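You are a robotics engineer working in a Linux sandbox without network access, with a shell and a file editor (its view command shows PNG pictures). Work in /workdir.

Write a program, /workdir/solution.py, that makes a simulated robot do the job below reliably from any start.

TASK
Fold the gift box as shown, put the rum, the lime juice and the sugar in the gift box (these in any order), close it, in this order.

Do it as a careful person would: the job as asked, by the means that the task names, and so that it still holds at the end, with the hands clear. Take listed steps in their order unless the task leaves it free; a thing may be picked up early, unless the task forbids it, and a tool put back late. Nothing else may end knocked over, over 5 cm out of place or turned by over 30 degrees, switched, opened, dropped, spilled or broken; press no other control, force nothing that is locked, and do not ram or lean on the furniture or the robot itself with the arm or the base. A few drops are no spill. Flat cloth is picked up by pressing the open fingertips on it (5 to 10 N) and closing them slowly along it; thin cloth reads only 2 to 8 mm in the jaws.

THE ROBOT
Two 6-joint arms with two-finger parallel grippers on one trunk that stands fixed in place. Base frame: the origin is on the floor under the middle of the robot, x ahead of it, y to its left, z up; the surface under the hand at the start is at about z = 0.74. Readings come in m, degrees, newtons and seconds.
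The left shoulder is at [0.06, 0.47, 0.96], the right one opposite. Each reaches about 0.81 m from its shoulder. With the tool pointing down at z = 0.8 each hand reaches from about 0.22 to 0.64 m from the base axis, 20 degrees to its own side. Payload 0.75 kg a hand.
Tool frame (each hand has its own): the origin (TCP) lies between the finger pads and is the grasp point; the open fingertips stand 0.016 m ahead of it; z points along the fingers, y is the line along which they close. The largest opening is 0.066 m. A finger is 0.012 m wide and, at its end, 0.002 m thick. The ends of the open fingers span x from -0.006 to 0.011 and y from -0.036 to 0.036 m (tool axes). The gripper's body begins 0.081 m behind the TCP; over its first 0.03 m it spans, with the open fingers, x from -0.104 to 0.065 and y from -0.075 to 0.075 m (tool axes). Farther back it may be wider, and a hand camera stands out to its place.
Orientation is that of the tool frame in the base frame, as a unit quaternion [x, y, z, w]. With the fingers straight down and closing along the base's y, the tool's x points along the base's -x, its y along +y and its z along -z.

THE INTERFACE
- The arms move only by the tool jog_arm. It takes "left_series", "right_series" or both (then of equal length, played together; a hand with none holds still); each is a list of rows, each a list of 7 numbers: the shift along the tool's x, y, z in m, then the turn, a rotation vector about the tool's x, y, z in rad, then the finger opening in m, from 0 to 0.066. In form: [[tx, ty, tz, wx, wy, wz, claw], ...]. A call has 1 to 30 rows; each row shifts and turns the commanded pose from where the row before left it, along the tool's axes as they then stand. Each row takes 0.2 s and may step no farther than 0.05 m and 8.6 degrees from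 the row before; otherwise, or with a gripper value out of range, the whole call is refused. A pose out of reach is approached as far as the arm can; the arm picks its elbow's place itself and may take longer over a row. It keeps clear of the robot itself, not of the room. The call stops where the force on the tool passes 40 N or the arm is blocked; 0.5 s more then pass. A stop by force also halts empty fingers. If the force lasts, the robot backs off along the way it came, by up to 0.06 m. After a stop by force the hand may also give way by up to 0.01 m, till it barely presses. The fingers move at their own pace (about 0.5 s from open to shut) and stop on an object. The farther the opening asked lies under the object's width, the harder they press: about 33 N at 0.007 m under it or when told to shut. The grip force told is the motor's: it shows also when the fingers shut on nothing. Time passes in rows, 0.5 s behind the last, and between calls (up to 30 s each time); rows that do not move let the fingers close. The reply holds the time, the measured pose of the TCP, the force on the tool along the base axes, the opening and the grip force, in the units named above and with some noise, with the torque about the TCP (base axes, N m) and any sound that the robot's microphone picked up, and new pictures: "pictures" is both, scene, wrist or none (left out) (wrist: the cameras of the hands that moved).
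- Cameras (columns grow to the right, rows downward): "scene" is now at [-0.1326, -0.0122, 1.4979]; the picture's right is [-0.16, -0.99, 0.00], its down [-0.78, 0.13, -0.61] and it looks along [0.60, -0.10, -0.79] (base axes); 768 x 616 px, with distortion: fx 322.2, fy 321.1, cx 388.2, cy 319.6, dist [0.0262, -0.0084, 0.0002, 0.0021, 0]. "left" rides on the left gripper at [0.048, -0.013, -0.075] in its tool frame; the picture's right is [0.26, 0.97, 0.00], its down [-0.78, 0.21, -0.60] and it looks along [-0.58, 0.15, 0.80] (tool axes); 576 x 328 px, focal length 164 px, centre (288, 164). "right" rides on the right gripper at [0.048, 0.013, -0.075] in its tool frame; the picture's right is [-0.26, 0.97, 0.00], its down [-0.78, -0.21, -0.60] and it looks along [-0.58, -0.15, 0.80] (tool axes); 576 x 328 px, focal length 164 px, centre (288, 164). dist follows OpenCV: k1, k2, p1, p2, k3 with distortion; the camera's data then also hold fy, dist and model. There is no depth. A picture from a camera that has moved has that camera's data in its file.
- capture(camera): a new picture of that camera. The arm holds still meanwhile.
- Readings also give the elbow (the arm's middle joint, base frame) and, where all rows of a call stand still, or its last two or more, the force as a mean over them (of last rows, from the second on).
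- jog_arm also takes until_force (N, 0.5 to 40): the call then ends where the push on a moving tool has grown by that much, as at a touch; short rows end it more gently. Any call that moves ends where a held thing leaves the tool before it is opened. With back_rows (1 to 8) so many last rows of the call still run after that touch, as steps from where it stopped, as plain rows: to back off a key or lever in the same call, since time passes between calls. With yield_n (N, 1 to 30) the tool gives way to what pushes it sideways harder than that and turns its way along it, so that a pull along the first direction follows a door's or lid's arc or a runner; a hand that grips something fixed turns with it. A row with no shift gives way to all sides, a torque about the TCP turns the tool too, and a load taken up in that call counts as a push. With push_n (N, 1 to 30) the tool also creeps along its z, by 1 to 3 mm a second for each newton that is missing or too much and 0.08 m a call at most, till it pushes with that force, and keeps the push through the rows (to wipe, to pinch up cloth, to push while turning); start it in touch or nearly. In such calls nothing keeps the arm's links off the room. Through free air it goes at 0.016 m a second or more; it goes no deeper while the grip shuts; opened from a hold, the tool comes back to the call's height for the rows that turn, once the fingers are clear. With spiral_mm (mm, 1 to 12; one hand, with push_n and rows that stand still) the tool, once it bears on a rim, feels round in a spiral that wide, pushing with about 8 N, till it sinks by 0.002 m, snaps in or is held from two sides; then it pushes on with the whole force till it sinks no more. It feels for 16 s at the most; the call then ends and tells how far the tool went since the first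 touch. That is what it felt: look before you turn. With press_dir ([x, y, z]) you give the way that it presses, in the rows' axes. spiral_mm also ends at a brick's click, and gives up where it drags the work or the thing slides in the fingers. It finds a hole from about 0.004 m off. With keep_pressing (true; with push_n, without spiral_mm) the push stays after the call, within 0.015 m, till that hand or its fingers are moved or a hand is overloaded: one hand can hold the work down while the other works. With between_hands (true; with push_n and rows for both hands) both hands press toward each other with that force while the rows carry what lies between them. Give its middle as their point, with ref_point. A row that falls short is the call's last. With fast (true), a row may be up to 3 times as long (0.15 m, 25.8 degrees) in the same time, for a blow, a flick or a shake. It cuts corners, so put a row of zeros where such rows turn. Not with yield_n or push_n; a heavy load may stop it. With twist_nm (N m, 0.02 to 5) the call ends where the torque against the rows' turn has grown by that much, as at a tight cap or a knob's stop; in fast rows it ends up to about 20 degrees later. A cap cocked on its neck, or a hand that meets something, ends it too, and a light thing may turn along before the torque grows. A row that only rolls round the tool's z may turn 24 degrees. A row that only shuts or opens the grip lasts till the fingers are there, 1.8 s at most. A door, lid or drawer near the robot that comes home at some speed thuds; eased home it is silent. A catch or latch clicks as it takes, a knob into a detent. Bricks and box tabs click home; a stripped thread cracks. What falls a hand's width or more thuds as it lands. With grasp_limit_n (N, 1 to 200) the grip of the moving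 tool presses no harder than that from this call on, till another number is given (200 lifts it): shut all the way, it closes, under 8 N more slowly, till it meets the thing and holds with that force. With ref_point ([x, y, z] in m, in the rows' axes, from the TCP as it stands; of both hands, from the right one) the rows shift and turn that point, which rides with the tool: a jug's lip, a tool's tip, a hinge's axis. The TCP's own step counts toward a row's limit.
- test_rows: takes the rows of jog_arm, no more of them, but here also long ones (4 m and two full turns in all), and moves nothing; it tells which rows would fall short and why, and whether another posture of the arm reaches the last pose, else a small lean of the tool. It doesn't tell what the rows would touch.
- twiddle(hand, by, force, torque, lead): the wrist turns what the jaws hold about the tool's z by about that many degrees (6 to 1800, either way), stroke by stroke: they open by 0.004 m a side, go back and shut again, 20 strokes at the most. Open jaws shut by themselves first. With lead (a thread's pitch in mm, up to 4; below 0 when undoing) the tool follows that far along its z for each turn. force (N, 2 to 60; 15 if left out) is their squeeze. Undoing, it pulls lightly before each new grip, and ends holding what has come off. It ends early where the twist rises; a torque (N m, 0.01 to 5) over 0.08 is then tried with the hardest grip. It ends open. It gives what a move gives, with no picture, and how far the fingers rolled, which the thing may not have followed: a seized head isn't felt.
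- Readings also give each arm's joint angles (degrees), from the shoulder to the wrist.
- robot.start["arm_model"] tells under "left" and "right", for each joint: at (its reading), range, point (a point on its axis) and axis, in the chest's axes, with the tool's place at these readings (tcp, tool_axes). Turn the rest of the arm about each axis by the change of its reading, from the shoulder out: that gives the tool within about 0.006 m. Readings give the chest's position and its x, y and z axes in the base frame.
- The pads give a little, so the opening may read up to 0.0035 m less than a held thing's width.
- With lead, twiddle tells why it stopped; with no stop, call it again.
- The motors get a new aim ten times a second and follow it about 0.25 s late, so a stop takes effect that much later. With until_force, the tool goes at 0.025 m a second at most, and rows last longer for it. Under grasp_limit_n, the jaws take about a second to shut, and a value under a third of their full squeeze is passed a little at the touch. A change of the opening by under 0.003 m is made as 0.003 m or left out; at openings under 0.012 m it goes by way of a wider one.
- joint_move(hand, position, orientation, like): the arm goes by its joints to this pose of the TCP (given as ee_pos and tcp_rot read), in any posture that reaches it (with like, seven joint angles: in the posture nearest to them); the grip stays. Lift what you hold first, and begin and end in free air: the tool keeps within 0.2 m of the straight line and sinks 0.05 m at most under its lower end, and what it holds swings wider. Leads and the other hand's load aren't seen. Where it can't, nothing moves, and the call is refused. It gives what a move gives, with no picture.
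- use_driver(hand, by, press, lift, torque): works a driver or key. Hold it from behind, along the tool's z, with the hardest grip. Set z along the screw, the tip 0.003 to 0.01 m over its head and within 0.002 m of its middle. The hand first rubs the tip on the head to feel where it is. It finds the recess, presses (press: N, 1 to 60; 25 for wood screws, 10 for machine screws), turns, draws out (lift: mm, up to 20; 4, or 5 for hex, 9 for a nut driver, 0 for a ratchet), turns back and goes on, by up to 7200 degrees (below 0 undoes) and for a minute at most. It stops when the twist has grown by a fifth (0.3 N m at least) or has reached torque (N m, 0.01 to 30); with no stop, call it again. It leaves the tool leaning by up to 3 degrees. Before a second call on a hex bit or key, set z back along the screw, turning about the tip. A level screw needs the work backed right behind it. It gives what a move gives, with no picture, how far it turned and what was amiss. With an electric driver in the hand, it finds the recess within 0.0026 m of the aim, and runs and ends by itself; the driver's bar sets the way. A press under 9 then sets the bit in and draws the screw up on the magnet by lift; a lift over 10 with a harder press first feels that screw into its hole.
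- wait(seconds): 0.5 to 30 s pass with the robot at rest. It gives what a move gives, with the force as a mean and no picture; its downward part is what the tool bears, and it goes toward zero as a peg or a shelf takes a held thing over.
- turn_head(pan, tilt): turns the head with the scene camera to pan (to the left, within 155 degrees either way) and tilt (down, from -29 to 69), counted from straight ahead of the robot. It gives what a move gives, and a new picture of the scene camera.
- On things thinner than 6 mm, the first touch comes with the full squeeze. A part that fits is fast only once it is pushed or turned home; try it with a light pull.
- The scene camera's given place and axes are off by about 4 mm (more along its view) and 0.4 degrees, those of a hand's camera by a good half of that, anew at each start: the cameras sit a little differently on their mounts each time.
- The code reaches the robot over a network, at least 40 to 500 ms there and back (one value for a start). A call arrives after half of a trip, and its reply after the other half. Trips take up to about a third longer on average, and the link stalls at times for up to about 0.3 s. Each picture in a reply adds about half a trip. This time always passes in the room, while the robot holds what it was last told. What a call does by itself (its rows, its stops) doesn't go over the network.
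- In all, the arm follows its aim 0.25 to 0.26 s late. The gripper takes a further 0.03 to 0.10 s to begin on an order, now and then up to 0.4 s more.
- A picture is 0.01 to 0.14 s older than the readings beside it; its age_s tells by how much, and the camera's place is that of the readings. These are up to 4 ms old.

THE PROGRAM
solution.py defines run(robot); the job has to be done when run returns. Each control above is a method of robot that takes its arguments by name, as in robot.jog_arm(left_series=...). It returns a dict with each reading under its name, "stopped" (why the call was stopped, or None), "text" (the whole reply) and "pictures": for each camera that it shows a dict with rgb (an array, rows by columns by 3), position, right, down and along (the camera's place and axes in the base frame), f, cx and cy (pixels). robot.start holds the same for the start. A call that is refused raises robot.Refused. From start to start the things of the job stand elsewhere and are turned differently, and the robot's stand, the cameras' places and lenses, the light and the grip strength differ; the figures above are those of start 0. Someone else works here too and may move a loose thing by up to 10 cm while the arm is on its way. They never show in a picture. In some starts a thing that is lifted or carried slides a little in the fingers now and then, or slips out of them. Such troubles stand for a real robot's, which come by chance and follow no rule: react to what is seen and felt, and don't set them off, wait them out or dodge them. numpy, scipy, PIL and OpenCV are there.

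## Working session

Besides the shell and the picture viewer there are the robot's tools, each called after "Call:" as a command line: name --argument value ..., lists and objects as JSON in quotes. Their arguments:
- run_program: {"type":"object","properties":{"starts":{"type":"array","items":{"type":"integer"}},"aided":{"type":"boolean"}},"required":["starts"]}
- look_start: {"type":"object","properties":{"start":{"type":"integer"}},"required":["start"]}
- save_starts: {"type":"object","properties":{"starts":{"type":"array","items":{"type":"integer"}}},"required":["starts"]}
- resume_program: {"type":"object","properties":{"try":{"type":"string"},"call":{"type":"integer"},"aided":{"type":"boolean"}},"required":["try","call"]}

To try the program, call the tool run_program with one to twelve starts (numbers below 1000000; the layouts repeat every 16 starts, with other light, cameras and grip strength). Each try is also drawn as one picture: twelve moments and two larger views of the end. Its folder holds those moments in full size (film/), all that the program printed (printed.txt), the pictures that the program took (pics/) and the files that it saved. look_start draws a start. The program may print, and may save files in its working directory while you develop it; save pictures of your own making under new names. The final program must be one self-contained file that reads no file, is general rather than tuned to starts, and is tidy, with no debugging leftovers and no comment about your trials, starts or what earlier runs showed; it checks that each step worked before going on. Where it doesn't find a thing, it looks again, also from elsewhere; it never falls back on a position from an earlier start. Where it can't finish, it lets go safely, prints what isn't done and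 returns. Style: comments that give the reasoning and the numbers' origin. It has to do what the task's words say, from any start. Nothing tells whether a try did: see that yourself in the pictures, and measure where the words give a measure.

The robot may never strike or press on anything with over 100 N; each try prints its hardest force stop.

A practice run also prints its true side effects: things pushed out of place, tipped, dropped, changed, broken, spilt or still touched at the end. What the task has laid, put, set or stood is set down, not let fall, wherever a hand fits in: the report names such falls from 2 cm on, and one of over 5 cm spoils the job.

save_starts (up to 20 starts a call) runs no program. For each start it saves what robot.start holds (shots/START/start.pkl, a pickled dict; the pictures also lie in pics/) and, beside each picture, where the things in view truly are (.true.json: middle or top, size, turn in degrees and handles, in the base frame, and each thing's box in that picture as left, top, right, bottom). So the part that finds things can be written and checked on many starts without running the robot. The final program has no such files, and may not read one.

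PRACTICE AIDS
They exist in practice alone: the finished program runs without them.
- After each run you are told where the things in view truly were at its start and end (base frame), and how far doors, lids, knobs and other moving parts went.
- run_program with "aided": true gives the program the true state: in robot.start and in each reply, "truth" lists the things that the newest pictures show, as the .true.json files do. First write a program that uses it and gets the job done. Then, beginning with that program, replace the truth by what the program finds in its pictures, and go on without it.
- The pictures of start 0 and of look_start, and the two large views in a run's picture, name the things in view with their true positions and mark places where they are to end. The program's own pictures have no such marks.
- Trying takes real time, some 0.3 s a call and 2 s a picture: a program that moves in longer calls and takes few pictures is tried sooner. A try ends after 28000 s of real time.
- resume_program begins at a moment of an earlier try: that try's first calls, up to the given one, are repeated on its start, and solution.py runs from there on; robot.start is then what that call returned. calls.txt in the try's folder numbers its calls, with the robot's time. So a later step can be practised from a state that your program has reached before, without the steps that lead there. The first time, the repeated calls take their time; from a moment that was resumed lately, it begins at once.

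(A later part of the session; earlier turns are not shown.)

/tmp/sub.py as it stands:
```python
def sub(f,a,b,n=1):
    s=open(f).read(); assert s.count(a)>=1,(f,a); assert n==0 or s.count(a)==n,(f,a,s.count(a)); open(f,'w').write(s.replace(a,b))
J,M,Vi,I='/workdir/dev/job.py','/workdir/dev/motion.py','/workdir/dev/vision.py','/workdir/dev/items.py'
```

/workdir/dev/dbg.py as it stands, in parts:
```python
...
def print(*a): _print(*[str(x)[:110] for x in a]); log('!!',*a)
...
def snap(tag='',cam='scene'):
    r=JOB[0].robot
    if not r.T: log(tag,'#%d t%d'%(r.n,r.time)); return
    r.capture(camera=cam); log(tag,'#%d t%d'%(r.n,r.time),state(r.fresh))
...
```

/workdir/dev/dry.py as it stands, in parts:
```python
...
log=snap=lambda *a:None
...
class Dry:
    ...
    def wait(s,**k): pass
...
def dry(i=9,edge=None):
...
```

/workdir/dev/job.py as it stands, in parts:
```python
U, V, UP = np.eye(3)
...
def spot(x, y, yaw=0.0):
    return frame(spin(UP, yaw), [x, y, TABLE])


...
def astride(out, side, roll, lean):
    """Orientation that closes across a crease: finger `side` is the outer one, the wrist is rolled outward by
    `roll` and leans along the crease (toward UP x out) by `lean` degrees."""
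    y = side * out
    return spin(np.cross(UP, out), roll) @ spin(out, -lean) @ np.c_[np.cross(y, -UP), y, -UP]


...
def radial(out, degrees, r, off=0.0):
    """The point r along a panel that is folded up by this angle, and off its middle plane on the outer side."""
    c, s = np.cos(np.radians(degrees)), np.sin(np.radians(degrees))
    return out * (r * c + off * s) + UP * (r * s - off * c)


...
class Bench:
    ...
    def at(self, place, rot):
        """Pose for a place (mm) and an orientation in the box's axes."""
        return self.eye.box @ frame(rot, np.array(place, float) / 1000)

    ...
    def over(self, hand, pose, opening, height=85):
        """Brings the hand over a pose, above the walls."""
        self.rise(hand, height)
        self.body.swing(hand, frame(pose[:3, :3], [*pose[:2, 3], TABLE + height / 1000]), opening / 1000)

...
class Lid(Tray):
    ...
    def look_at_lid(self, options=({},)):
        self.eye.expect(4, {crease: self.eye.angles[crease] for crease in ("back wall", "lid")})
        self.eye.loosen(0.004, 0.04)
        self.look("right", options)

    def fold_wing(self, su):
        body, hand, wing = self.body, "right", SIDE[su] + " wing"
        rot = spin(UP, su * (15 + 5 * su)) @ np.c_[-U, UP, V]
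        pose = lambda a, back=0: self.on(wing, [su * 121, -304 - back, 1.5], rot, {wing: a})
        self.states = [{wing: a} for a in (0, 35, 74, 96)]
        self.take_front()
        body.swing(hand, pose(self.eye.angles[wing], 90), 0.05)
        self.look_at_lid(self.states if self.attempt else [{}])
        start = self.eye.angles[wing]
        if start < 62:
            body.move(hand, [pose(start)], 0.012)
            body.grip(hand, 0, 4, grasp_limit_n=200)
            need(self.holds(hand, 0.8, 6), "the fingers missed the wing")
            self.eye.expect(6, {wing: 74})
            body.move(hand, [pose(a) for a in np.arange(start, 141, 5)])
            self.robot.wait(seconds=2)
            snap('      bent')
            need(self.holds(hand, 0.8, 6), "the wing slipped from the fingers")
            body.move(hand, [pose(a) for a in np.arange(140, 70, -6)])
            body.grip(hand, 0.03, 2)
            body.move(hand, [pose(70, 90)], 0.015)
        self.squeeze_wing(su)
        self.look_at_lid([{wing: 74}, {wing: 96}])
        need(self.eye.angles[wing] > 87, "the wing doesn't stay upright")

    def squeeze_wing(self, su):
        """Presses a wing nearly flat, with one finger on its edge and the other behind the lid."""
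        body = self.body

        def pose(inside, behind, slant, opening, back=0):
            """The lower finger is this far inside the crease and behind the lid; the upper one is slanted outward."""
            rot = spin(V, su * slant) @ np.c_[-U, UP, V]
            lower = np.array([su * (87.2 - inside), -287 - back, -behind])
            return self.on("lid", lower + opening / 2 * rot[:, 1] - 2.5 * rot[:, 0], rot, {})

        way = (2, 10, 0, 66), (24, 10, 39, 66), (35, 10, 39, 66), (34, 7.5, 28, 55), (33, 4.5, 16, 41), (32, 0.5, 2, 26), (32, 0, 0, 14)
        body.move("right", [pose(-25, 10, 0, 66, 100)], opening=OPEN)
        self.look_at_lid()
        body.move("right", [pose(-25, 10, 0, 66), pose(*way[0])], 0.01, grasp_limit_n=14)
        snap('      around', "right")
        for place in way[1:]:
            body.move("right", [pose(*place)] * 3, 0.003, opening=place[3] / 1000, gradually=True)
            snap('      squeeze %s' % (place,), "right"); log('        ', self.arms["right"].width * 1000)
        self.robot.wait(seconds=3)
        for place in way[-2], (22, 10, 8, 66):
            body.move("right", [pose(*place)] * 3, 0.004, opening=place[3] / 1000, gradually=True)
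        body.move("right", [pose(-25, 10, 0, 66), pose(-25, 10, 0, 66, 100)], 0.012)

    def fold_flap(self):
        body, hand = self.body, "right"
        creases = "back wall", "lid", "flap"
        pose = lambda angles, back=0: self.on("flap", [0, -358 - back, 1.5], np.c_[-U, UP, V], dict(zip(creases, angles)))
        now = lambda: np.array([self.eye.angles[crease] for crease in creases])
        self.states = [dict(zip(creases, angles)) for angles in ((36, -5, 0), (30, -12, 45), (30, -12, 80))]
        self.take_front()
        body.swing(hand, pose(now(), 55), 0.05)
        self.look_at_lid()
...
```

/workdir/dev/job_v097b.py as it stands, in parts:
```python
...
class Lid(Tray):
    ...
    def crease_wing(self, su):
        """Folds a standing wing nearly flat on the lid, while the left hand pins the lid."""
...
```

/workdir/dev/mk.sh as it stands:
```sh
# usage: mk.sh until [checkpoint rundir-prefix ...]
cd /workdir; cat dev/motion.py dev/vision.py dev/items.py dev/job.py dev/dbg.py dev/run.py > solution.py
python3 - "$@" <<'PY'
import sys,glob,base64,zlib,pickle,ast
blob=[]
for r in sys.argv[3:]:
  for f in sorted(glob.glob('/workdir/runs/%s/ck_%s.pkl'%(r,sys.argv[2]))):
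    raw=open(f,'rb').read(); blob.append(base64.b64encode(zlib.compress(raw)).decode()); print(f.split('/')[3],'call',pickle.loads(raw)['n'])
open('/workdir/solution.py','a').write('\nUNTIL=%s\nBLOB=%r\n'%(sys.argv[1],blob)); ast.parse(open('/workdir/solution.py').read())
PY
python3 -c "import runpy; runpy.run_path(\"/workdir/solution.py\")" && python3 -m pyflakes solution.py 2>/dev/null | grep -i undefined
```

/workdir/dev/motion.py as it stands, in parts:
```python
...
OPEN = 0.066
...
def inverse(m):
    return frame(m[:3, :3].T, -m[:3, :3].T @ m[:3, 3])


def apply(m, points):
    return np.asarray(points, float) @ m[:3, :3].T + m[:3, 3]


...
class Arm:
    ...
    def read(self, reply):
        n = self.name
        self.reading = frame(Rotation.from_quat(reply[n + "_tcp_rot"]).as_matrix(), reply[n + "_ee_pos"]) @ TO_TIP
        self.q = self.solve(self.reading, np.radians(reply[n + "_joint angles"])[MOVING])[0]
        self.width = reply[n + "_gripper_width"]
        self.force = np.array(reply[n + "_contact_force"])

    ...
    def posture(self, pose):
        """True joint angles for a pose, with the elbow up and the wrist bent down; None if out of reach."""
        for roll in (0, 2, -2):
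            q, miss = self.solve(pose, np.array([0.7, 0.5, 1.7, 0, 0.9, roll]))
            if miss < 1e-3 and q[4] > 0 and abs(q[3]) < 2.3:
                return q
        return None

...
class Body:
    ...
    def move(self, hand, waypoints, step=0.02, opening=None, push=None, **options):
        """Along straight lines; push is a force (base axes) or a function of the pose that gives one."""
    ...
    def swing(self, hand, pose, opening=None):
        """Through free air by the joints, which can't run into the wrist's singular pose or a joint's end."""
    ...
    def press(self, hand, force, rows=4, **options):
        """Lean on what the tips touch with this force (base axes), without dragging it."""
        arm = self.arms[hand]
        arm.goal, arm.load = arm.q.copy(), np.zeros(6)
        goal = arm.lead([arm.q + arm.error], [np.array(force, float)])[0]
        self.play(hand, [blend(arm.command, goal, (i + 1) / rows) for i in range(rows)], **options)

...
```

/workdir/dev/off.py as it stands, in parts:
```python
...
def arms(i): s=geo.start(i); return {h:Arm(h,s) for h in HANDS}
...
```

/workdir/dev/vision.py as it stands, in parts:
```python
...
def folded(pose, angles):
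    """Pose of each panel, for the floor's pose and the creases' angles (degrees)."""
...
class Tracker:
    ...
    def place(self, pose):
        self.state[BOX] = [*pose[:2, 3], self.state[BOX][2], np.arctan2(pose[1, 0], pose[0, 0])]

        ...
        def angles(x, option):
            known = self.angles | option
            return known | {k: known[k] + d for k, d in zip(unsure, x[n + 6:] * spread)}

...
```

```bash
cd /workdir; sed -n 75,363p dev/vision.py | cut -c1-220
```

```text
FINGER = np.array([(x, y, z) for xs, ys, z in (((-6, 11), (0, 2), 0), ((-14, 20), (0, 32), -52), ((-22, 22), (-4, 30), -97))
                   for x in xs for y in ys]) / 1000


class View:
    """A picture with its camera."""

    def __init__(self, picture, arm=None):
        u, _, vt = np.linalg.svd(np.array([picture["right"], picture["down"], picture["along"]], float).T)
        self.pose = frame(u @ vt, picture["position"])
        self.focal = np.array([picture["f"], picture.get("fy") or picture["f"]], float)
        self.centre = np.array([picture["cx"], picture["cy"]], float) - 0.5
        self.dist = np.array(picture["dist"] if picture.get("dist") is not None else np.zeros(5), float)
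        self.rgb = cv2.GaussianBlur(np.asarray(picture["rgb"], np.float32), (0, 0), 0.7)
        self.size = np.array(self.rgb.shape[1::-1])
        self.clear = np.ones(self.rgb.shape[:2], np.uint8)
        for side in (1, -1) if arm else ():
            corners = apply(inverse(self.pose) @ arm.reading, (FINGER + [0, arm.width / 2, 0]) * [1, side, 1])
            corners = corners[:, :2] / corners[:, 2:].clip(0.003) * self.focal + self.centre
            cv2.fillConvexPoly(self.clear, cv2.convexHull(corners.astype(np.int32)), 0)

    def pixels(self, points):
        """Pixels of points given in the camera's axes."""
        x, y = points[..., 0] / points[..., 2], points[..., 1] / points[..., 2]
        k1, k2, p1, p2, k3 = self.dist
        r2 = np.minimum(x * x + y * y, 3.0)
        grow = 1 + r2 * (k1 + r2 * (k2 + r2 * k3))
        bent = [x * grow + 2 * p1 * x * y + p2 * (r2 + 2 * x * x), y * grow + p1 * (r2 + 2 * y * y) + 2 * p2 * x * y]
        return np.stack(bent, -1) * self.focal + self.centre

    def rays(self, pixels):
        rays = np.c_[(pixels - self.centre) / self.focal, np.ones(len(pixels))]
        for _ in range(5 if self.dist.any() else 0):
            rays[:, :2] += (pixels - self.pixels(rays)) / self.focal
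        return rays

    def colours(self, pixels):
        grid = pixels.reshape(len(pixels), -1, 2).astype(np.float32)
        return cv2.remap(self.rgb, grid[..., 0], grid[..., 1], cv2.INTER_LINEAR).reshape(*pixels.shape[:-1], 3)

    def inside(self, pixels, margin=1):
        """Whether these pixels are in the picture and not hidden by the hand's own fingers."""
        cells = np.clip(np.nan_to_num(pixels), 0, self.size - 1).astype(int)
        return ((pixels >= margin) & (pixels <= self.size - 1 - margin)).all(-1) & (self.clear[cells[..., 1], cells[..., 0]] > 0)


def depth(poses, rays):
    """Distance to the board along rays from the origin, for panel poses in the camera's axes."""
    return np.min([PANELS[n].hit(inverse(m)[:3, 3], rays @ m[:3, :3]) for n, m in poses.items()], 0)


def silhouette(view, poses):
    """Points of the board's outline against its background: panel names, flat places, pixels, outward normals."""
    names, places, pixels, normals = [], [], [], []
    for name, m in poses.items():
        rim = PANELS[name].rim
        point, along, out, up = apply(m, rim[:, 0]), *(rim[:, i] @ m[:3, :3].T for i in (1, 2, 3))
        # An edge is a contour where just one of its two faces looks at the camera.
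        keep = ((point * out).sum(1) * (point * up).sum(1) < 0) & (point[:, 2] > 0.03)
        point, away = point[keep], np.cross(point, along)[keep]
        away *= np.sign((away * (out + up)[keep]).sum(1))[:, None]
        names += [name] * len(point)
        places.append(rim[keep, 0])
        pixels.append(view.pixels(point))
        normals.append(away[:, :2] / np.linalg.norm(away[:, :2], axis=1, keepdims=True))
    names, places, pixels, normals = np.array(names), np.vstack(places), np.vstack(pixels), np.vstack(normals)
    keep = view.inside(pixels, 4)
    for off in (1.0, 4.0):
        keep[keep] = np.isinf(depth(poses, view.rays(pixels[keep] + off * normals[keep])))
    return names[keep], places[keep], pixels[keep], normals[keep]


def find_edges(view, pixels, normals, reach):
    """How far out along each normal the board gives way to its background; nan where it doesn't."""
    offs = np.arange(-reach - 6, reach + 7.0)
    path = pixels[:, None] + offs[None, :, None] * normals[:, None]
    rgb, seen = view.colours(path), view.inside(path)
    at = lambda values, shift: values[:, 6 + shift:len(offs) - 6 + shift]
    before, after = (at(rgb, -4) + at(rgb, -3)) / 2, (at(rgb, 3) + at(rgb, 4)) / 2
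    seen = at(seen, -4) & at(seen, 4) & (after.sum(2) > 0.4 * before.sum(2))
    step = np.roll(rgb, 1, 1) - np.roll(rgb, -1, 1)
    brown = seen & (tint_of(before) > 0.06) & (tint_of(before) - tint_of(after) > 0.025) & ((before - after) @ [1, 0, -1] > 12)
    rows, found = np.arange(len(pixels)), np.full(len(pixels), np.nan)
    tests = [(brown, step @ [1, 0, -1], 3)]
    if reach <= 6:
        # Board in bright light is bleached, and the floor is as brown as the board: there any sharp step counts.
        board = seen & ((tint_of(before) > 0.06) | (before.max(2) > 245)) & (np.linalg.norm(before - after, axis=2) > 12)
        tests.insert(0, (board, np.linalg.norm(step, axis=2), 8))
    for good, slope, least in tests:
        best = (good * at(slope, 0) / (1 + (offs[6:-6] / reach) ** 2)).argmax(1)
        around = slope[rows[:, None], best[:, None] + np.arange(4, 9)].clip(0) ** 2
        place = offs[best + 6] + around @ np.arange(-2, 3) / (around.sum(1) + 1e-6)
        found = np.where(good[rows, best] & (slope[rows, best + 6] > least), place, found)
    return found


def agreement(view, poses):
    """How many points of the outline lie on an edge in the picture, of how many that no dark arm hides."""
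    _, _, pixels, normals = silhouette(view, poses)
    if len(pixels) < 8:
        return 0, 0
    offs = find_edges(view, pixels, normals, 3)
    light = np.minimum(*(view.colours(pixels + k * normals).sum(1) for k in (-3, 3)))
    return int((np.abs(offs) < 1.2).sum()), int((np.isfinite(offs) | (light > 0.45 * np.percentile(light, 90))).sum())


def fit(view, model, x, reaches):
    """Fits model(x) -> panel poses in the camera's axes to the outline seen; x is counted in standard deviations.

    Returns x, its covariance and the agreement reached."""
    for reach in reaches:
        names, places, pixels, normals = silhouette(view, model(x))
        if len(names) < 8:
            return x, np.eye(len(x)), 0, 0
        offs = find_edges(view, pixels, normals, reach)
        ok = np.isfinite(offs)
        names, places, normals, goal = names[ok], places[ok], normals[ok], (pixels + offs[:, None] * normals)[ok]
        groups = {n: names == n for n in set(names)}

        def misses(x):
            poses, points = model(x), np.zeros((len(places), 3))
            for n, rows in groups.items():
                points[rows] = apply(poses[n], places[rows])
            return ((view.pixels(points) - goal) * normals).sum(1)

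        miss = misses(x)
        jac = np.stack([(misses(x + d) - miss) / 1e-3 for d in np.eye(len(x)) * 1e-3], 1)
        step = np.zeros(len(x))
        for scale in np.array([1, 0.5, 0.3, 0.2, 0.2]) * max(reach, 4):
            weight = 0.3 / (1 + ((miss + jac @ step) / scale) ** 2) ** 2 / max(1.0, scale / 2) ** 2
            info = jac.T @ (jac * weight[:, None]) + np.eye(len(x))
            step = -np.linalg.solve(info, jac.T @ (weight * miss) + x)
        x = x + step
    return x, np.linalg.inv(info), *agreement(view, model(x))


def nudged(pose, x):
    """The pose shifted by x[:3] and turned about its own origin by x[3:6], in outer axes."""
    return frame(turn(x[3:6]) @ pose[:3, :3], pose[:3, 3] + x[:3])


JOINTS = {"left": slice(0, 6), "right": slice(12, 18)}
MOUNT = {"left": slice(6, 12), "right": slice(18, 24), "scene": slice(24, 30)}
BOX = slice(30, 34)


class Tracker:
    """Kalman filter over the joints' zero errors, the cameras' mounts and the box's place (x, y, z, yaw)."""

    def __init__(self, body):
        self.body = body
        hand = [np.radians(2.0)] * 6 + [0.002] * 3 + [np.radians(0.25)] * 3
        self.cov = np.diag(np.array(hand * 2 + [0.004] * 3 + [np.radians(0.4)] * 3 + [0.01, 0.01, 0.001, 0.05]) ** 2)
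        self.state = np.zeros(34)
        self.state[BOX] = [0.4, 0, TABLE, 0]
        self.angles, self.unsure = dict.fromkeys(PANELS, 0.0), {}

    @staticmethod
    def box_at(state):
        return frame(turn([0, 0, state[BOX][3]]), state[BOX][:3])

    @property
    def box(self):
        return self.box_at(self.state)

    def place(self, pose):
        self.state[BOX] = [*pose[:2, 3], self.state[BOX][2], np.arctan2(pose[1, 0], pose[0, 0])]

    def loosen(self, shift=0.004, yaw=0.02):
        self.cov[BOX, BOX] += np.diag([shift, shift, 0, yaw]) ** 2

    def camera(self, name, view, state):
        if name == "scene":
            return view.pose @ nudged(np.eye(4), state[MOUNT[name]])
        arm = self.body.arms[name]
        return arm.forward(arm.q + state[JOINTS[name]])[0] @ nudged(inverse(arm.reading) @ view.pose, state[MOUNT[name]])

    def capture(self, name):
        return View(self.body.robot.capture(camera=name)["pictures"][name], self.body.arms.get(name))

    def expect(self, spread, angles):
        """Takes these creases to stand at these angles, give or take spread (degrees)."""
        self.angles.update(angles)
        self.unsure.update(dict.fromkeys(angles, spread))

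    def look(self, name, view=None, tries=1, options=({},)):
        """Updates the estimate from a picture; tells whether the box was seen where it was thought to be.

        options are other states of the creases that may hold; the one that explains the outline best is kept."""
        view = view or self.capture(name)
        unsure = {k: spread for k, spread in self.unsure.items() if spread} | {k: 8.0 for option in options for k in option}
        root, n, spread = np.linalg.cholesky(self.cov), len(self.state), np.array(list(unsure.values()))
        # Play in the joints makes each picture's camera pose a little its own.
        play = np.array([0.0007] * 3 + [0.003] * 3) * (0.2 if name == "scene" else 1)

        def angles(x, option):
            known = self.angles | option
            return known | {k: known[k] + d for k, d in zip(unsure, x[n + 6:] * spread)}

        def model(x, option):
            state = self.state + root @ x[:n]
            camera = nudged(self.camera(name, view, state), x[n:n + 6] * play)
            return folded(inverse(camera) @ self.box_at(state), angles(x, option))

        # An outline can't tell of board that lies outside it, so the scene camera also counts the area explained.
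        eye = self.camera(name, view, self.state)
        brown = board_map(view, eye) if name == "scene" and len(options) > 1 else None

        def merit(x, _, agree, total, option):
            poses = {panel: eye @ m for panel, m in model(x, option).items()}
            area = 0 if brown is None else (brown * covered(poses, eye, GRID[0, 0], brown.shape)).sum()
            return agree - 0.5 * (total - agree) - 0.5 * x @ x + 0.1 * area

        fits = []
        for i in range(tries + 1):
            guess = np.r_[np.random.default_rng(i).normal(size=n) * (i > 1), np.zeros(6 + len(unsure))]
            reaches = [10, 6, 3, 3] if i == 0 else [30, 30, 20, 12, 6, 3, 3]
            fits += [(*fit(view, lambda x: model(x, option), guess, reaches), option) for option in options]
            x, cov, agree, total, option = max(fits, key=lambda f: merit(*f))
            if agree > 0.75 * total:
                break
        good = agree >= 30 and agree > 0.42 * total
        note(self, (name, agree, total, round(float(np.linalg.norm(x)), 1), good), (view, model(x, option)))
        if good:
            self.angles = angles(x, option)
            self.unsure |= dict(zip(unsure, np.maximum(spread * np.sqrt(np.diag(cov))[n + 6:], 2.0)))
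            self.state, self.cov = self.state + root @ x[:n], root @ cov[:n, :n] @ root.T
            for hand, arm in self.body.arms.items():
                arm.error = self.state[JOINTS[hand]].copy()
        return good

    def search(self, yaws, options=({},)):
        """Finds the box anywhere on the table in a scene picture, trying these turns (degrees)."""
        view = self.capture("scene")
        camera = self.camera("scene", view, self.state)
        brown, best, half = board_map(view, camera), (-np.inf,), 110
        for yaw, option in product(yaws, options):
            pose = frame(turn([0, 0, np.radians(yaw)]), self.box[:3, 3])
            mask = covered(folded(pose, self.angles | option), camera, pose[:2, 3] - half * CELL, (2 * half + 1,) * 2)
            score = cv2.filter2D(brown, -1, 2.0 * mask - cv2.dilate(mask, np.ones((13, 13))), borderType=cv2.BORDER_CONSTANT)
            cell = np.unravel_index(score.argmax(), score.shape)
            if score[cell] > best[0]:
                best = score[cell], frame(pose[:3, :3], [*GRID[cell], TABLE])
        self.place(best[1])
        self.loosen(0.01, 0.05)
        return self.look("scene", view, 4, options)


CELL = 0.004
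GRID = np.stack(np.meshgrid(np.arange(0.1, 0.86, CELL), np.arange(-0.68, 0.68, CELL), indexing="ij"), -1)
OPEN_TABLE = (np.abs(GRID[..., 0] - 0.43) < 0.12) & (np.abs(np.abs(GRID[..., 1]) - 0.45) < 0.15)


def plan_view(view, camera, height):
    """The picture as seen from straight above, for what lies at this height."""
    return view.colours(view.pixels(apply(inverse(camera), np.dstack([GRID, np.full(GRID.shape[:2], height)]))))


def tint_of(rgb):
    return (rgb[..., 0] - rgb[..., 2]) / (rgb.sum(-1) + 1)


def board_map(view, camera):
    """Plan view of the table: 1 where it shows board, -1 where it doesn't, 0 where a dark arm or a green thing hides it."""
    rgb = plan_view(view, camera, TABLE)
    tint = tint_of(rgb) - np.median(tint_of(rgb[OPEN_TABLE]))
    brown = np.clip((tint - 0.04) / 0.025, -1, 1) * (rgb.sum(2) > 0.6 * np.median(rgb[OPEN_TABLE].sum(1)))
    return np.where((brown > 0) & (rgb[..., 1] > rgb[..., 0]), 0, brown).astype(np.float32)


def covered(poses, camera, corner, shape):
    """The cells of a plan view, counted from its corner, that these panels hide from the camera."""
    mask = np.zeros(shape, np.uint8)
    for name, m in poses.items():
        rays = apply(m, PANELS[name].corners) - camera[:3, 3]
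        shade = camera[:2, 3] + rays[:, :2] * (TABLE - camera[2, 3]) / rays[:, 2:] - corner
        cv2.fillConvexPoly(mask, cv2.convexHull(np.round(shade[:, ::-1] / CELL).astype(np.int32)), 1)
    return mask


def table_edge(view, camera):
    """x from which on the table is seen to be there."""
    rgb = plan_view(view, camera, TABLE)
    usual = np.median(rgb[OPEN_TABLE], 0)
    light = rgb.sum(2) / usual.sum()
    bare = (np.abs(tint_of(rgb) - tint_of(usual)) < 0.035) & (light > 0.7) & (light < 1.4)
    share = bare[:, OPEN_TABLE.any(0)].mean(1)
    return GRID[np.flatnonzero((share < 0.35) & (GRID[:, 0, 0] < 0.34))[-1] + 1, 0, 0]
```

```bash
cd /workdir; cp dev/job.py dev/job_v102.py; cat > /tmp/e.py <<'EOF'
exec(open('/tmp/sub.py').read())
s=open(J).read()
a=s.index('    def squeeze_wing(self, su):'); b=s.index('    def fold_flap(self):')
new='''    def crease_wing(self, su, upto):
        """Folds a standing wing nearly flat: one fingertip pins the lid to the table, the other rolls the wing over."""
        body, arm, out = self.body, self.arms["right"], su * U

        def pose(inner, roll=0.0, opening=66.0):
            rot = astride(out, su, -roll, 0)
            return self.at(inner + su * opening / 2 * rot[:, 1] - 2.5 * rot[:, 0], rot)

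        def on_lid(angles, inside=46, above=0):
            lid = folded(np.eye(4), dict(zip(("back wall", "lid"), angles)))["lid"]
            return apply(lid, np.array([su * (87.2 - inside), -265, 3]) / 1000) * 1000 + above * UP

        def jaws(angle):
            """Roll and opening that put the outer fingertip on the wing's back, 26 mm from the crease."""
            across, up = (radial(U, angle, 26, 1.5) + [46, 0, -1.5])[[0, 2]]
            return np.degrees(np.arctan2(up, across)), np.hypot(across, up)

        now = lambda: (self.eye.angles["back wall"], self.eye.angles["lid"])
        body.swing("right", pose(on_lid(now(), 34, 100)), OPEN)
        self.look_at_lid()
        down = [pose(on_lid(now(), *place)) for place in ((34, 70), (36, 32), (46, 12))]
        down += [pose(on_lid(angles)) for angles in np.linspace(now(), (26, -33), 5)]
        body.move("right", down, 0.01, grasp_limit_n=200)
        snap('      arch', "right"); snap('      arch')
        body.move("right", [pose(on_lid((8, -10)))], 0.003, push=-6 * UP)
        body.press("right", -10 * UP)
        pivot = apply(inverse(self.eye.box) @ arm.pose, [0.0025, -su * arm.width / 2, 0]) * 1000
        snap('      pinned', "right"); log('        ', pivot, arm.force)
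        way = [(0, 66), (18, 60), *map(jaws, (100, 120, 140, upto))]
        for roll, opening in way[1:]:
            body.move("right", [pose(pivot, roll, opening)], 0.002, opening=opening / 1000, gradually=True, push=-10 * UP)
            snap('      roll %d %d' % (roll, opening), "right"); log('        ', apply(inverse(self.eye.box) @ arm.pose, [[0.0025, -su * arm.width / 2, 0], [0.0025, su * arm.width / 2, 0]]).ravel() * 1000, arm.force)
        self.robot.wait(seconds=3)
        for roll, opening in way[-3::-1]:
            body.move("right", [pose(pivot, roll, opening)], 0.004, opening=opening / 1000, gradually=True, push=-6 * UP)
        body.move("right", down[::-1] + [pose(on_lid(now(), 34, 100))], 0.012)

'''
s=s[:a]+new+s[b:]
s=s.replace("self.squeeze_wing(su)","self.crease_wing(su, 163)")
open(J,'w').write(s)
EOF
python3 /tmp/e.py; cat dev/dry.py | head -80
```

```text
"""kinematic dry run: prints reach margins and clearances of each step"""
import sys,pickle,json,glob,numpy as np
exec(''.join(open('/workdir/dev/%s.py'%n).read() for n in ('motion','vision','items','job')))
OFF=sum(len(open('/workdir/dev/%s.py'%n).read().split('\n'))-1 for n in ('motion','vision','items'))
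from scipy.spatial import cKDTree
log=snap=lambda *a:None
_need=need
def need(c,m):
    if 'edge slipped' not in m: _need(c,m)
np.set_printoptions(precision=1,suppress=True,linewidth=200)
def boxpts(x,y,z,n=4): return np.array(np.meshgrid(np.linspace(*x,n),np.linspace(*y,n),np.linspace(*z,n))).reshape(3,-1).T
HANDPTS=np.vstack([boxpts((-22,22),(-75,75),(-120,-81),6),boxpts((35,60),(-25,25),(-100,-72)),boxpts((-108,-50),(-30,30),(-135,-81)),boxpts((-28,28),(-28,28),(-230,-120),5)])/1000-[0,0,TIP]
class Dry:
    class Refused(Exception): pass
    def __init__(s,i): s.start=pickle.load(open('/workdir/shots/%d/start.pkl'%i,'rb')); s.stat={}
    def wait(s,**k): pass
    def turn_head(s,**k): pass
def truth(i):
    T={}
    for f in glob.glob('/workdir/shots/%d/pics/*.true.json'%i):
        t=json.load(open(f)); T.update({x['name']:x for x in (t['things'] if isinstance(t,dict) else t)})
    return T
def dry(i=9,edge=None):
    j=Job(Dry(i)); T=truth(i); t=T['gift box']; j.eye.place(spot(*t['centre'][:2],t['yaw']-180)); b=j.body; st=j.robot.stat
    j.edge=edge or (0.296 if i==2 else 0.23); j.things={it:spot(*T[it.name]['centre'][:2],T[it.name]['yaw']) for it in ITEMS}; j.shifts=[]
    W={}
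    def low(k,v):
        if v<st.get(k,9e9):
            st[k]=v; f=sys._getframe(); names=[]
            while f: 
                if f.f_code.co_filename=='<string>' and f.f_code.co_name not in ('move','trace','swing','<lambda>','<listcomp>'): names.append('%s:%d'%(f.f_code.co_name,f.f_lineno-OFF))
                f=f.f_back
            W[k]='/'.join(names[:2])
    def visit(hand,q):
        arm=b.arms[hand]; arm.q=q; pose=arm.forward(q)[0]; P=apply(pose,HANDPTS)
        o=b.arms['right' if hand=='left' else 'left']; O=apply(o.pose,HANDPTS)
        low('hands',1000*cKDTree(O).query(P)[0].min()); low('table',1000*(P[:,2].min()-TABLE))
        low('plate',1000*np.maximum(P[:,0]-.175,P[:,2]-.838).min()); low('-card',-1000*(P[:,0]-.58*(P[:,2]-TABLE)).max())
        low('straight',np.degrees(q[2])); low('J5',abs(np.degrees(q[4]))); low('limit',np.degrees(np.minimum(q-arm.limits[:,0],arm.limits[:,1]-q).min()))
        if j.eye.angles['back wall']>20 and j.check_lid:
            F=folded(j.eye.box,j.eye.angles); L=np.vstack([apply(F[n],PANELS[n].rim[::2,0]) for n in ('lid','flap','far wing','near wing')]+[apply(F['lid'],boxpts((-.087,.087),(-.33,-.15),(0,0),10))])
            pts=arm.forward(q)[2]; fore=pts[2]+np.linspace(0,1,20)[:,None]*(pts[4]-pts[2])
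            low('lid',1000*min(cKDTree(L).query(P)[0].min(),cKDTree(L).query(fore)[0].min()-0.04))
    j.check_lid=True
    for h,arm in b.arms.items():
        def lead(path,forces,arm=arm,h=h):
            for q in path: visit(h,q)
            arm.goal=path[-1]; return [arm.forward(q)[0] for q in path]
        arm.lead=lead; arm.learn=lambda m:None
    def play(hand,commands,**k): b.arms[hand].command=commands[-1]; b.arms[hand].width=0.059 if k.get('grasp_limit_n')==15 else b.arms[hand].opening; b.clicks+=1
    b.play=play
    def look(name,view=None,tries=1,options=({},)):
        if len(options)>1:
            k=list(options[0])
            j.eye.angles.update(options[-1] if 'flap' in k else options[0] if len(k)>1 or k[0]=='back wall' else options[1] if k[0].endswith('ear') else options[-1])
            if k==['back wall'] and j.eye.angles['lid']<5: j.eye.angles.update({'back wall':35,'lid':-6})
        return True
    j.eye.look=look; j.eye.capture=lambda n:None; j.eye.camera=lambda *a:None; j.survey=lambda it:[j.park(h) for h in HANDS]
    j.holds=lambda hand,a,c:(a,c) not in ((-1,1),) or b.arms[hand].opening==0
    Item.refine=lambda self,v,c,pose:(0.9,pose); b.anchor=lambda h:None; sw=j.sweep; j.sweep=lambda *a:sw(*a)+5
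    b.together=lambda **paths:[b.trace(h,[p[0][k]],[p[1][k]]) for k in range(len(paths['left'][0])) for h,p in paths.items()]
    sh=j.shift
    def shift(it): sh(it); j.shifts.append(it.name[0])
    j.shift=shift
    for h in HANDS: j.park(h)
    def do(name,f,quiet=False):
        st.clear()
        try: f(); r=''
        except Stop as e: r=str(e)
        if not quiet or r: print('%-26s'%name,' '.join('%s %.0f'%kv+('[%s]'%W[kv[0]] if kv[1]<{'hands':20,'table':5,'plate':5,'limit':22,'straight':20,'J5':12,'lid':10}.get(kv[0],-999) else '') for kv in st.items()),r)
        return dict(st)
    j.dry=do
    return j
if __name__=='__main__':
    for i in map(int,sys.argv[1:]):
        j=dry(i); print('start',i)
        for name,f in j.steps()[2:]: j.dry(name,f)
        print(j.shifts)
```

```bash
cd /workdir; python3 dev/dry.py 9 2 2>&1 | grep -E 'start|wing|flap|lid|back wall|Error|line' | cut -c1-230; sh dev/mk.sh 15 11 '100_start48'; echo "TRIES=1" >> solution.py
```

```text
start 9
raise the back wall        hands 131 table 36 plate 74 -card -432 straight 100 J5 28 limit 35 
fold the far wing          hands 205 table 66 plate 117 -card -560 straight 72 J5 25 limit 10[crease_wing:596/fold_wing:562] lid 1[crease_wing:590/fold_wing:562] the right hand can't reach [ 0.4 -0.2  0.8]
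fold the near wing         hands 205 table 59 plate 10 -card -388 straight 95 J5 26 limit 15[fold_wing:551] lid 1[crease_wing:590/fold_wing:562] 
fold the flap              hands 215 table 96 plate 108 -card -406 straight 102 J5 39 limit 38 lid 0[fold_flap:624] 
crease the lid             hands 160 table 72 plate 119 -card -413 straight 93 J5 41 limit 47 lid 37 
raise the back wall again  hands 142 table 55 plate 109 -card -424 straight 100 J5 28 limit 37 lid -11[swing_wall:514/raise_back_wall:525] 
turn the box               hands 281 table 102 plate 17 -card -402 straight 64 J5 46 limit 20[carry:201/turn_box:863] lid 2[carry:201/turn_box:863] 
put in the sugar           hands 306 table 91 plate 31 -card -401 straight 59 J5 19 limit 17[set_down:796/load:900] lid 54 
put in the lime juice      hands 335 table 89 plate 28 -card -690 straight 32 J5 39 limit 6[pick:774/load:888] lid 76 
put in the rum             hands 300 table 82 plate 38 -card -690 straight 35 J5 38 limit 7[pick:774/shift:841] lid 90 
close the box              hands 79 table 33 plate 17 -card -432 straight 66 J5 31 limit 20[take_front:192/carry:198] lid -17[close:706] 
start 2
raise the back wall        hands 131 table 36 plate 98 -card -456 straight 95 J5 31 limit 33 
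fold the far wing          hands 205 table 59 plate 114 -card -584 straight 65 J5 25 limit 4[crease_wing:600/fold_wing:562] lid 1[crease_wing:590/fold_wing:562] 
fold the near wing         hands 205 table 59 plate 24 -card -412 straight 69 J5 37 limit 19[fold_wing:551] lid 1[crease_wing:590/fold_wing:562] 
fold the flap              hands 215 table 96 plate 123 -card -430 straight 98 J5 41 limit 36 lid 0[fold_flap:624] 
crease the lid             hands 160 table 72 plate 132 -card -437 straight 88 J5 44 limit 45 lid 37 
raise the back wall again  hands 142 table 55 plate 119 -card -448 straight 95 J5 31 limit 34 lid -11[swing_wall:514/raise_back_wall:525] 
turn the box               hands 280 table 102 plate 41 -card -426 straight 60 J5 48 limit 18[carry:201/turn_box:863] lid 2[carry:201/turn_box:863] 
put in the sugar           hands 306 table 91 plate 60 -card -435 straight 52 J5 39 limit 13[set_down:796/load:900] lid 54 
put in the lime juice      hands 335 table 89 plate 48 -card -524 straight 78 J5 40 limit 27 lid 110 
put in the rum             hands 301 table 91 plate 59 -card -522 straight 68 J5 42 limit 22[set_down:796/load:900] lid 99 
close the box              hands 79 table 33 plate 41 -card -456 straight 61 J5 33 limit 18[take_front:192/carry:198] lid -17[close:706] 
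100_start48 call 437
```

```bash
cd /workdir; cat > /tmp/t.py <<'EOF'
import sys; sys.argv=['x']; sys.path.insert(0,'/workdir/dev')
from dry import *
j=dry(9); a=j.arms['right']; print(np.degrees(a.limits).T)
for bx in (0.362,0.39):
  j.eye.place(spot(bx,0.07))
  for su in (1,-1):
    for roll in (0,20,34):
      for lean in (-20,-10,0,10):
        rot=astride(su*U,su,-roll,su*lean); q=a.posture(j.at(np.array([su*55,-265,12]),rot))
        print(bx,su,roll,lean,None if q is None else np.degrees(q).round())
EOF
python3 /tmp/t.py | head -30
```

```text
[[-175. -104.    2. -175. -105. -197.]
 [ 175.   70.  178.  175.  126.  197.]]
0.362 1 0 -20 [ 29.  33. 106.  31.  35.  95.]
0.362 1 0 -10 [ 34.  34. 101.  13.  40. 114.]
0.362 1 0 0 [ 38.  36.  95.   0.  49. 128.]
0.362 1 0 10 [ 41.  40.  88.  -9.  59. 136.]
0.362 1 20 -20 [ 35.  28. 120.  52.   7.  71.]
0.362 1 20 -10 [ 40.  29. 116. -19.  15. 145.]
0.362 1 20 0 [ 44.  31. 110. -30.  28. 160.]
0.362 1 20 10 [ 48.  35. 103. -33.  41. 165.]
0.362 1 34 -20 None
0.362 1 34 -10 [  45.   29.  123. -106.   16. -126.]
0.362 1 34 0 [  49.   31.  117.  -74.   26. -154.]
0.362 1 34 10 [ 53.  35. 110. -60.  39. 195.]
0.362 -1 0 -20 [ 39.  22. 128.  44.  23.  90.]
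0.362 -1 0 -10 [ 44.  23. 122.  15.  28. 121.]
0.362 -1 0 0 [ 48.  26. 116.   0.  38. 138.]
0.362 -1 0 10 [ 52.  30. 109.  -8.  49. 147.]
0.362 -1 20 -20 [ 32.  30. 115.  39.  48.  96.]
0.362 -1 20 -10 [ 37.  32. 109.  26.  52. 110.]
0.362 -1 20 0 [ 41.  34. 103.  15.  59. 121.]
0.362 -1 20 10 [ 44.  38.  96.   7.  67. 129.]
0.362 -1 34 -20 [ 29.  38. 105.  38.  64. 100.]
0.362 -1 34 -10 [ 33.  40.  99.  29.  68. 109.]
0.362 -1 34 0 [ 37.  42.  92.  20.  75. 116.]
0.362 -1 34 10 [ 40.  46.  86.  13.  82. 122.]
0.39 1 0 -20 [ 28.  36. 100.  29.  39.  96.]
0.39 1 0 -10 [ 32.  37.  95.  12.  44. 113.]
0.39 1 0 0 [ 36.  40.  88.   0.  52. 125.]
0.39 1 0 10 [ 39.  44.  81.  -9.  62. 134.]
```

```bash
cd /workdir; cat > /tmp/e.py <<'EOF'
exec(open('/tmp/sub.py').read())
sub(J,'''            rot = astride(out, su, -roll, 0)
            return self.at(inner + su * opening / 2 * rot[:, 1] - 2.5 * rot[:, 0], rot)''','''            rot = astride(out, -1, -roll, 0)
            return self.at(inner - opening / 2 * rot[:, 1] - 2.5 * rot[:, 0], rot)''',1)
sub(J,"[0.0025, -su * arm.width / 2, 0]) * 1000\n","[0.0025, arm.width / 2, 0]) * 1000\n",1)
sub(J,"[[0.0025, -su * arm.width / 2, 0], [0.0025, su * arm.width / 2, 0]]","[[0.0025, arm.width / 2, 0], [0.0025, -arm.width / 2, 0]]",1)
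EOF
python3 /tmp/e.py; python3 dev/dry.py 9 2 2>&1 | grep -E 'start|wing|Error|line' | cut -c1-230; sh dev/mk.sh 15 11 '100_start48'; echo "TRIES=1" >> solution.py
```

```text
start 9
fold the far wing          hands 154 table 59 plate 105 -card -560 straight 71 J5 25 limit 13[fold_wing:555] lid 1[crease_wing:590/fold_wing:562] 
fold the near wing         hands 205 table 59 plate 10 -card -388 straight 79 J5 35 limit 15[fold_wing:551] lid 1[crease_wing:590/fold_wing:562] 
raise the back wall again  hands 142 table 55 plate 109 -card -424 straight 100 J5 28 limit 37 lid -11[swing_wall:514/raise_back_wall:525] 
start 2
fold the far wing          hands 154 table 59 plate 114 -card -584 straight 64 J5 25 limit 17[fold_wing:555] lid 1[crease_wing:590/fold_wing:562] 
fold the near wing         hands 205 table 59 plate 24 -card -412 straight 72 J5 37 limit 19[fold_wing:551] lid 1[crease_wing:590/fold_wing:562] 
raise the back wall again  hands 142 table 55 plate 119 -card -448 straight 95 J5 31 limit 34 lid -11[swing_wall:514/raise_back_wall:525] 
100_start48 call 437
```

Call:
resume_program --try "100_start48" --call 437 --aided true

```text
start 48: the program ran to its end; ended at 988 s after 52 calls; force stops 0; side effects: none; picture: runs/103_start48/film.png
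truly, at the start (base frame, m): gift box middle [0.375, -0.069, 0.741], turned -167.0 degrees; rum middle [0.313, 0.324, 0.751], turned 140.0 degrees; gift box inside top [0.375, -0.071, 0.743], turned -167.0 degrees; lime juice middle [0.274, -0.44, 0.75], turned -178.0 degrees; sugar middle [0.512, -0.509, 0.751], turned -35.0 degrees; gift box front wall middle [0.347, 0.051, 0.741], turned to -0.0 degrees (shut 90.0, open 0.0); gift box wall top middle [0.34, 0.08, 0.741], turned to -0.0 degrees (shut 90.0, open 0.0); gift box inner wall middle [0.334, 0.108, 0.741], turned to -0.0 degrees (shut 90.0, open 0.0); gift box right front ear middle [0.232, 0.023, 0.741], turned to -0.0 degrees (shut 90.0, open 0.0); gift box right side middle [0.259, -0.096, 0.741], turned to 0.0 degrees (shut 90.0, open 0.0); gift box left front ear middle [0.462, 0.076, 0.741], turned to -0.0 degrees (shut 90.0, open 0.0); gift box left side middle [0.49, -0.043, 0.741], turned to 0.0 degrees (shut 90.0, open 0.0); gift box right lid wing middle [0.324, -0.332, 0.741], turned to 0.0 degrees (shut 90.0, open 0.0); gift box back wall middle [0.402, -0.19, 0.741], turned to -0.0 degrees (shut 90.0, open 0.0); gift box lid middle [0.429, -0.305, 0.741], turned to 0.0 degrees (shut 90.0, open 0.0); gift box lid flap middle [0.454, -0.415, 0.741], turned to 0.0 degrees (shut 90.0, open 0.0)
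truly, at the end (base frame, m): gift box middle [0.356, 0.066, 0.741], turned 179.0 degrees; rum middle [0.317, 0.442, 0.751], turned 138.0 degrees; gift box inside top [0.356, 0.065, 0.743], turned 179.0 degrees; lime juice middle [0.319, -0.516, 0.75], turned 180.0 degrees; sugar middle [0.512, -0.509, 0.751], turned -35.0 degrees; gift box lid flap middle [0.351, -0.288, 0.742], turned to 0.7 degrees (shut 90.0, open 0.0); gift box wall top middle [0.358, 0.16, 0.795], turned to 80.3 degrees (shut 90.0, open 0.0); gift box front wall middle [0.358, 0.163, 0.768], turned to 89.5 degrees (shut 90.0, open 0.0); gift box inner wall middle [0.358, 0.156, 0.77], turned to 98.8 degrees (shut 90.0, open 0.0); gift box left lid wing middle [0.438, -0.18, 0.762], turned to 95.5 degrees (shut 90.0, open 0.0); gift box lid middle [0.353, -0.175, 0.742], turned to -0.3 degrees (shut 90.0, open 0.0); gift box right lid wing middle [0.245, -0.177, 0.742], turned to 0.2 degrees (shut 90.0, open 0.0); gift box right side middle [0.265, 0.068, 0.768], turned to 89.8 degrees (shut 90.0, open 0.0); gift box left side middle [0.448, 0.065, 0.768], turned to 90.1 degrees (shut 90.0, open 0.0); gift box back wall middle [0.355, -0.057, 0.742], turned to 0.3 degrees (shut 90.0, open 0.0)
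truly, parts that move: gift box front wall turns from 90 (shut) to 0 (open) degrees: -0 at the start, -0 to 89.9 on the way, 89.5 at the end; gift box wall top turns from 90 (shut) to 0 (open) degrees: -0 at the start, -0 to 81.2 on the way, 80.3 at the end; gift box inner wall turns from 90 (shut) to 0 (open) degrees: -0 at the start, -0 to 99.4 on the way, 98.8 at the end; gift box right front ear turns from 90 (shut) to 0 (open) degrees: -0 at the start, -0 to 89.6 on the way, 89.6 at the end; gift box right side turns from 90 (shut) to 0 (open) degrees: 0 at the start, 0 to 89.9 on the way, 89.8 at the end; gift box left front ear turns from 90 (shut) to 0 (open) degrees: -0 at the start, -0 to 89.6 on the way, 89.6 at the end; gift box left side turns from 90 (shut) to 0 (open) degrees: 0 at the start, 0 to 90.1 on the way, 90.1 at the end; gift box right lid wing turns from 90 (shut) to 0 (open) degrees: 0 at the start, 0 to 0.2 on the way, 0.2 at the end
fold the near wing: the fingers missed the wing
GAVE UP 12 fold the near wing
```

```bash
cd /workdir; cut -c1-190 runs/103_start48/log.txt; grep -n capture runs/103_start48/calls.txt | tail -22 | cut -c1-60 | tr '\n' ' '
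```

```text
== 11 fold the far wing
      width left 8.3
      look #439 right 293 330 0.9 True err [2.  2.1] -0.4 | FW90 WT81 IW99 fBE99 nBE100 fS90 nS90 BW37 box(357 68 741 y0 t0) rum(317 442 751 y138 t0) lime(319 -516 750 y-180 t0) sugar(512 -5
      width right 1.8
      bent #444 t912 FL-6 fW138 LID-4 BW40 box(357 67 742 y0 t0)
      width right 1.9
      look #449 right 149 176 0.7 True err [ 1.6 -0. ] -0.7 | FL-1 fW74 BW38 box(358 67 741 y0 t0) | est/true 
      arch #451 t929 fFE90 nFE90 BW5
      arch #452 t929 
      pinned #455 t932 FL1 LID0 BW0 box(358 67 742 y0 t0)
         [  39.  -263.3    3.7] [ 7.9  6.1 25.7]
      roll 18 60 #457 t934 fW89 box(357 66 741 y0 t0)
         [  38.  -263.6    4.5   96.2 -264.5   23.5] [11.4  8.5  7.6]
      roll 29 49 #459 t936 fW112
         [  38.2 -263.7    4.9   80.8 -264.4   28.7] [10.6  8.6  4.9]
      roll 32 40 #461 t938 fW125 box(357 66 741 y-1 t0)
         [  37.7 -264.5    4.8   72.  -264.9   26.3] [ 3.   1.2 17.2]
      roll 31 31 #463 t940 fW143 box(357 66 742 y-1 t0)
         [  38.  -264.4    4.9   64.7 -264.4   21. ] [-2.3 -3.5 19.3]
      roll 19 22 #465 t941 fW164
         [  38.8 -264.1    4.2   59.6 -264.    11.6] [ -8.5 -10.3  20.3]
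      look #472 right 141 191 2.2 True err [ 3.1 -1.6] -1.3 | fW96 box(356 66 741 y-1 t0) | est/true LID -6/-0 BW 30/0
   end #473 t955 
== 12 fold the near wing
      width left 8.3
      look #475 right 305 442 1.3 True err [4.9 5.5] -0.2 |  | est/true BW 31/0
      width right 0.0
!! fold the near wing: the fingers missed the wing
   FAILED #478 t969 
   FAILED left #479 t969 
   FAILED right #480 t969 
   end #489 t987 
!! GAVE UP 12 fold the near wing
427:427 851.5 s capture 429:429 858.6 s capture 436:436 894.5 s capture 437:437 895.2 s capture 439:439 898.9 s capture 444:444 912.8 s capture 449:449 923.2 s capture 451:451 929.4 s capture 452:452 929.7 s capture 455:455 932.8 s capture 457:457 935.0 s capture 459:459 936.9 s capture 461:461 938.5 s capture 463:463 940.2 s capture 465:465 941.8 s capture 472:472 955.7 s capture 473:473 957.6 s capture 475:475 964.0 s capture 478:478 969.3 s capture 479:479 969.6 s capture 480:480 969.9 s capture 489:489 987.6 s capture 
```

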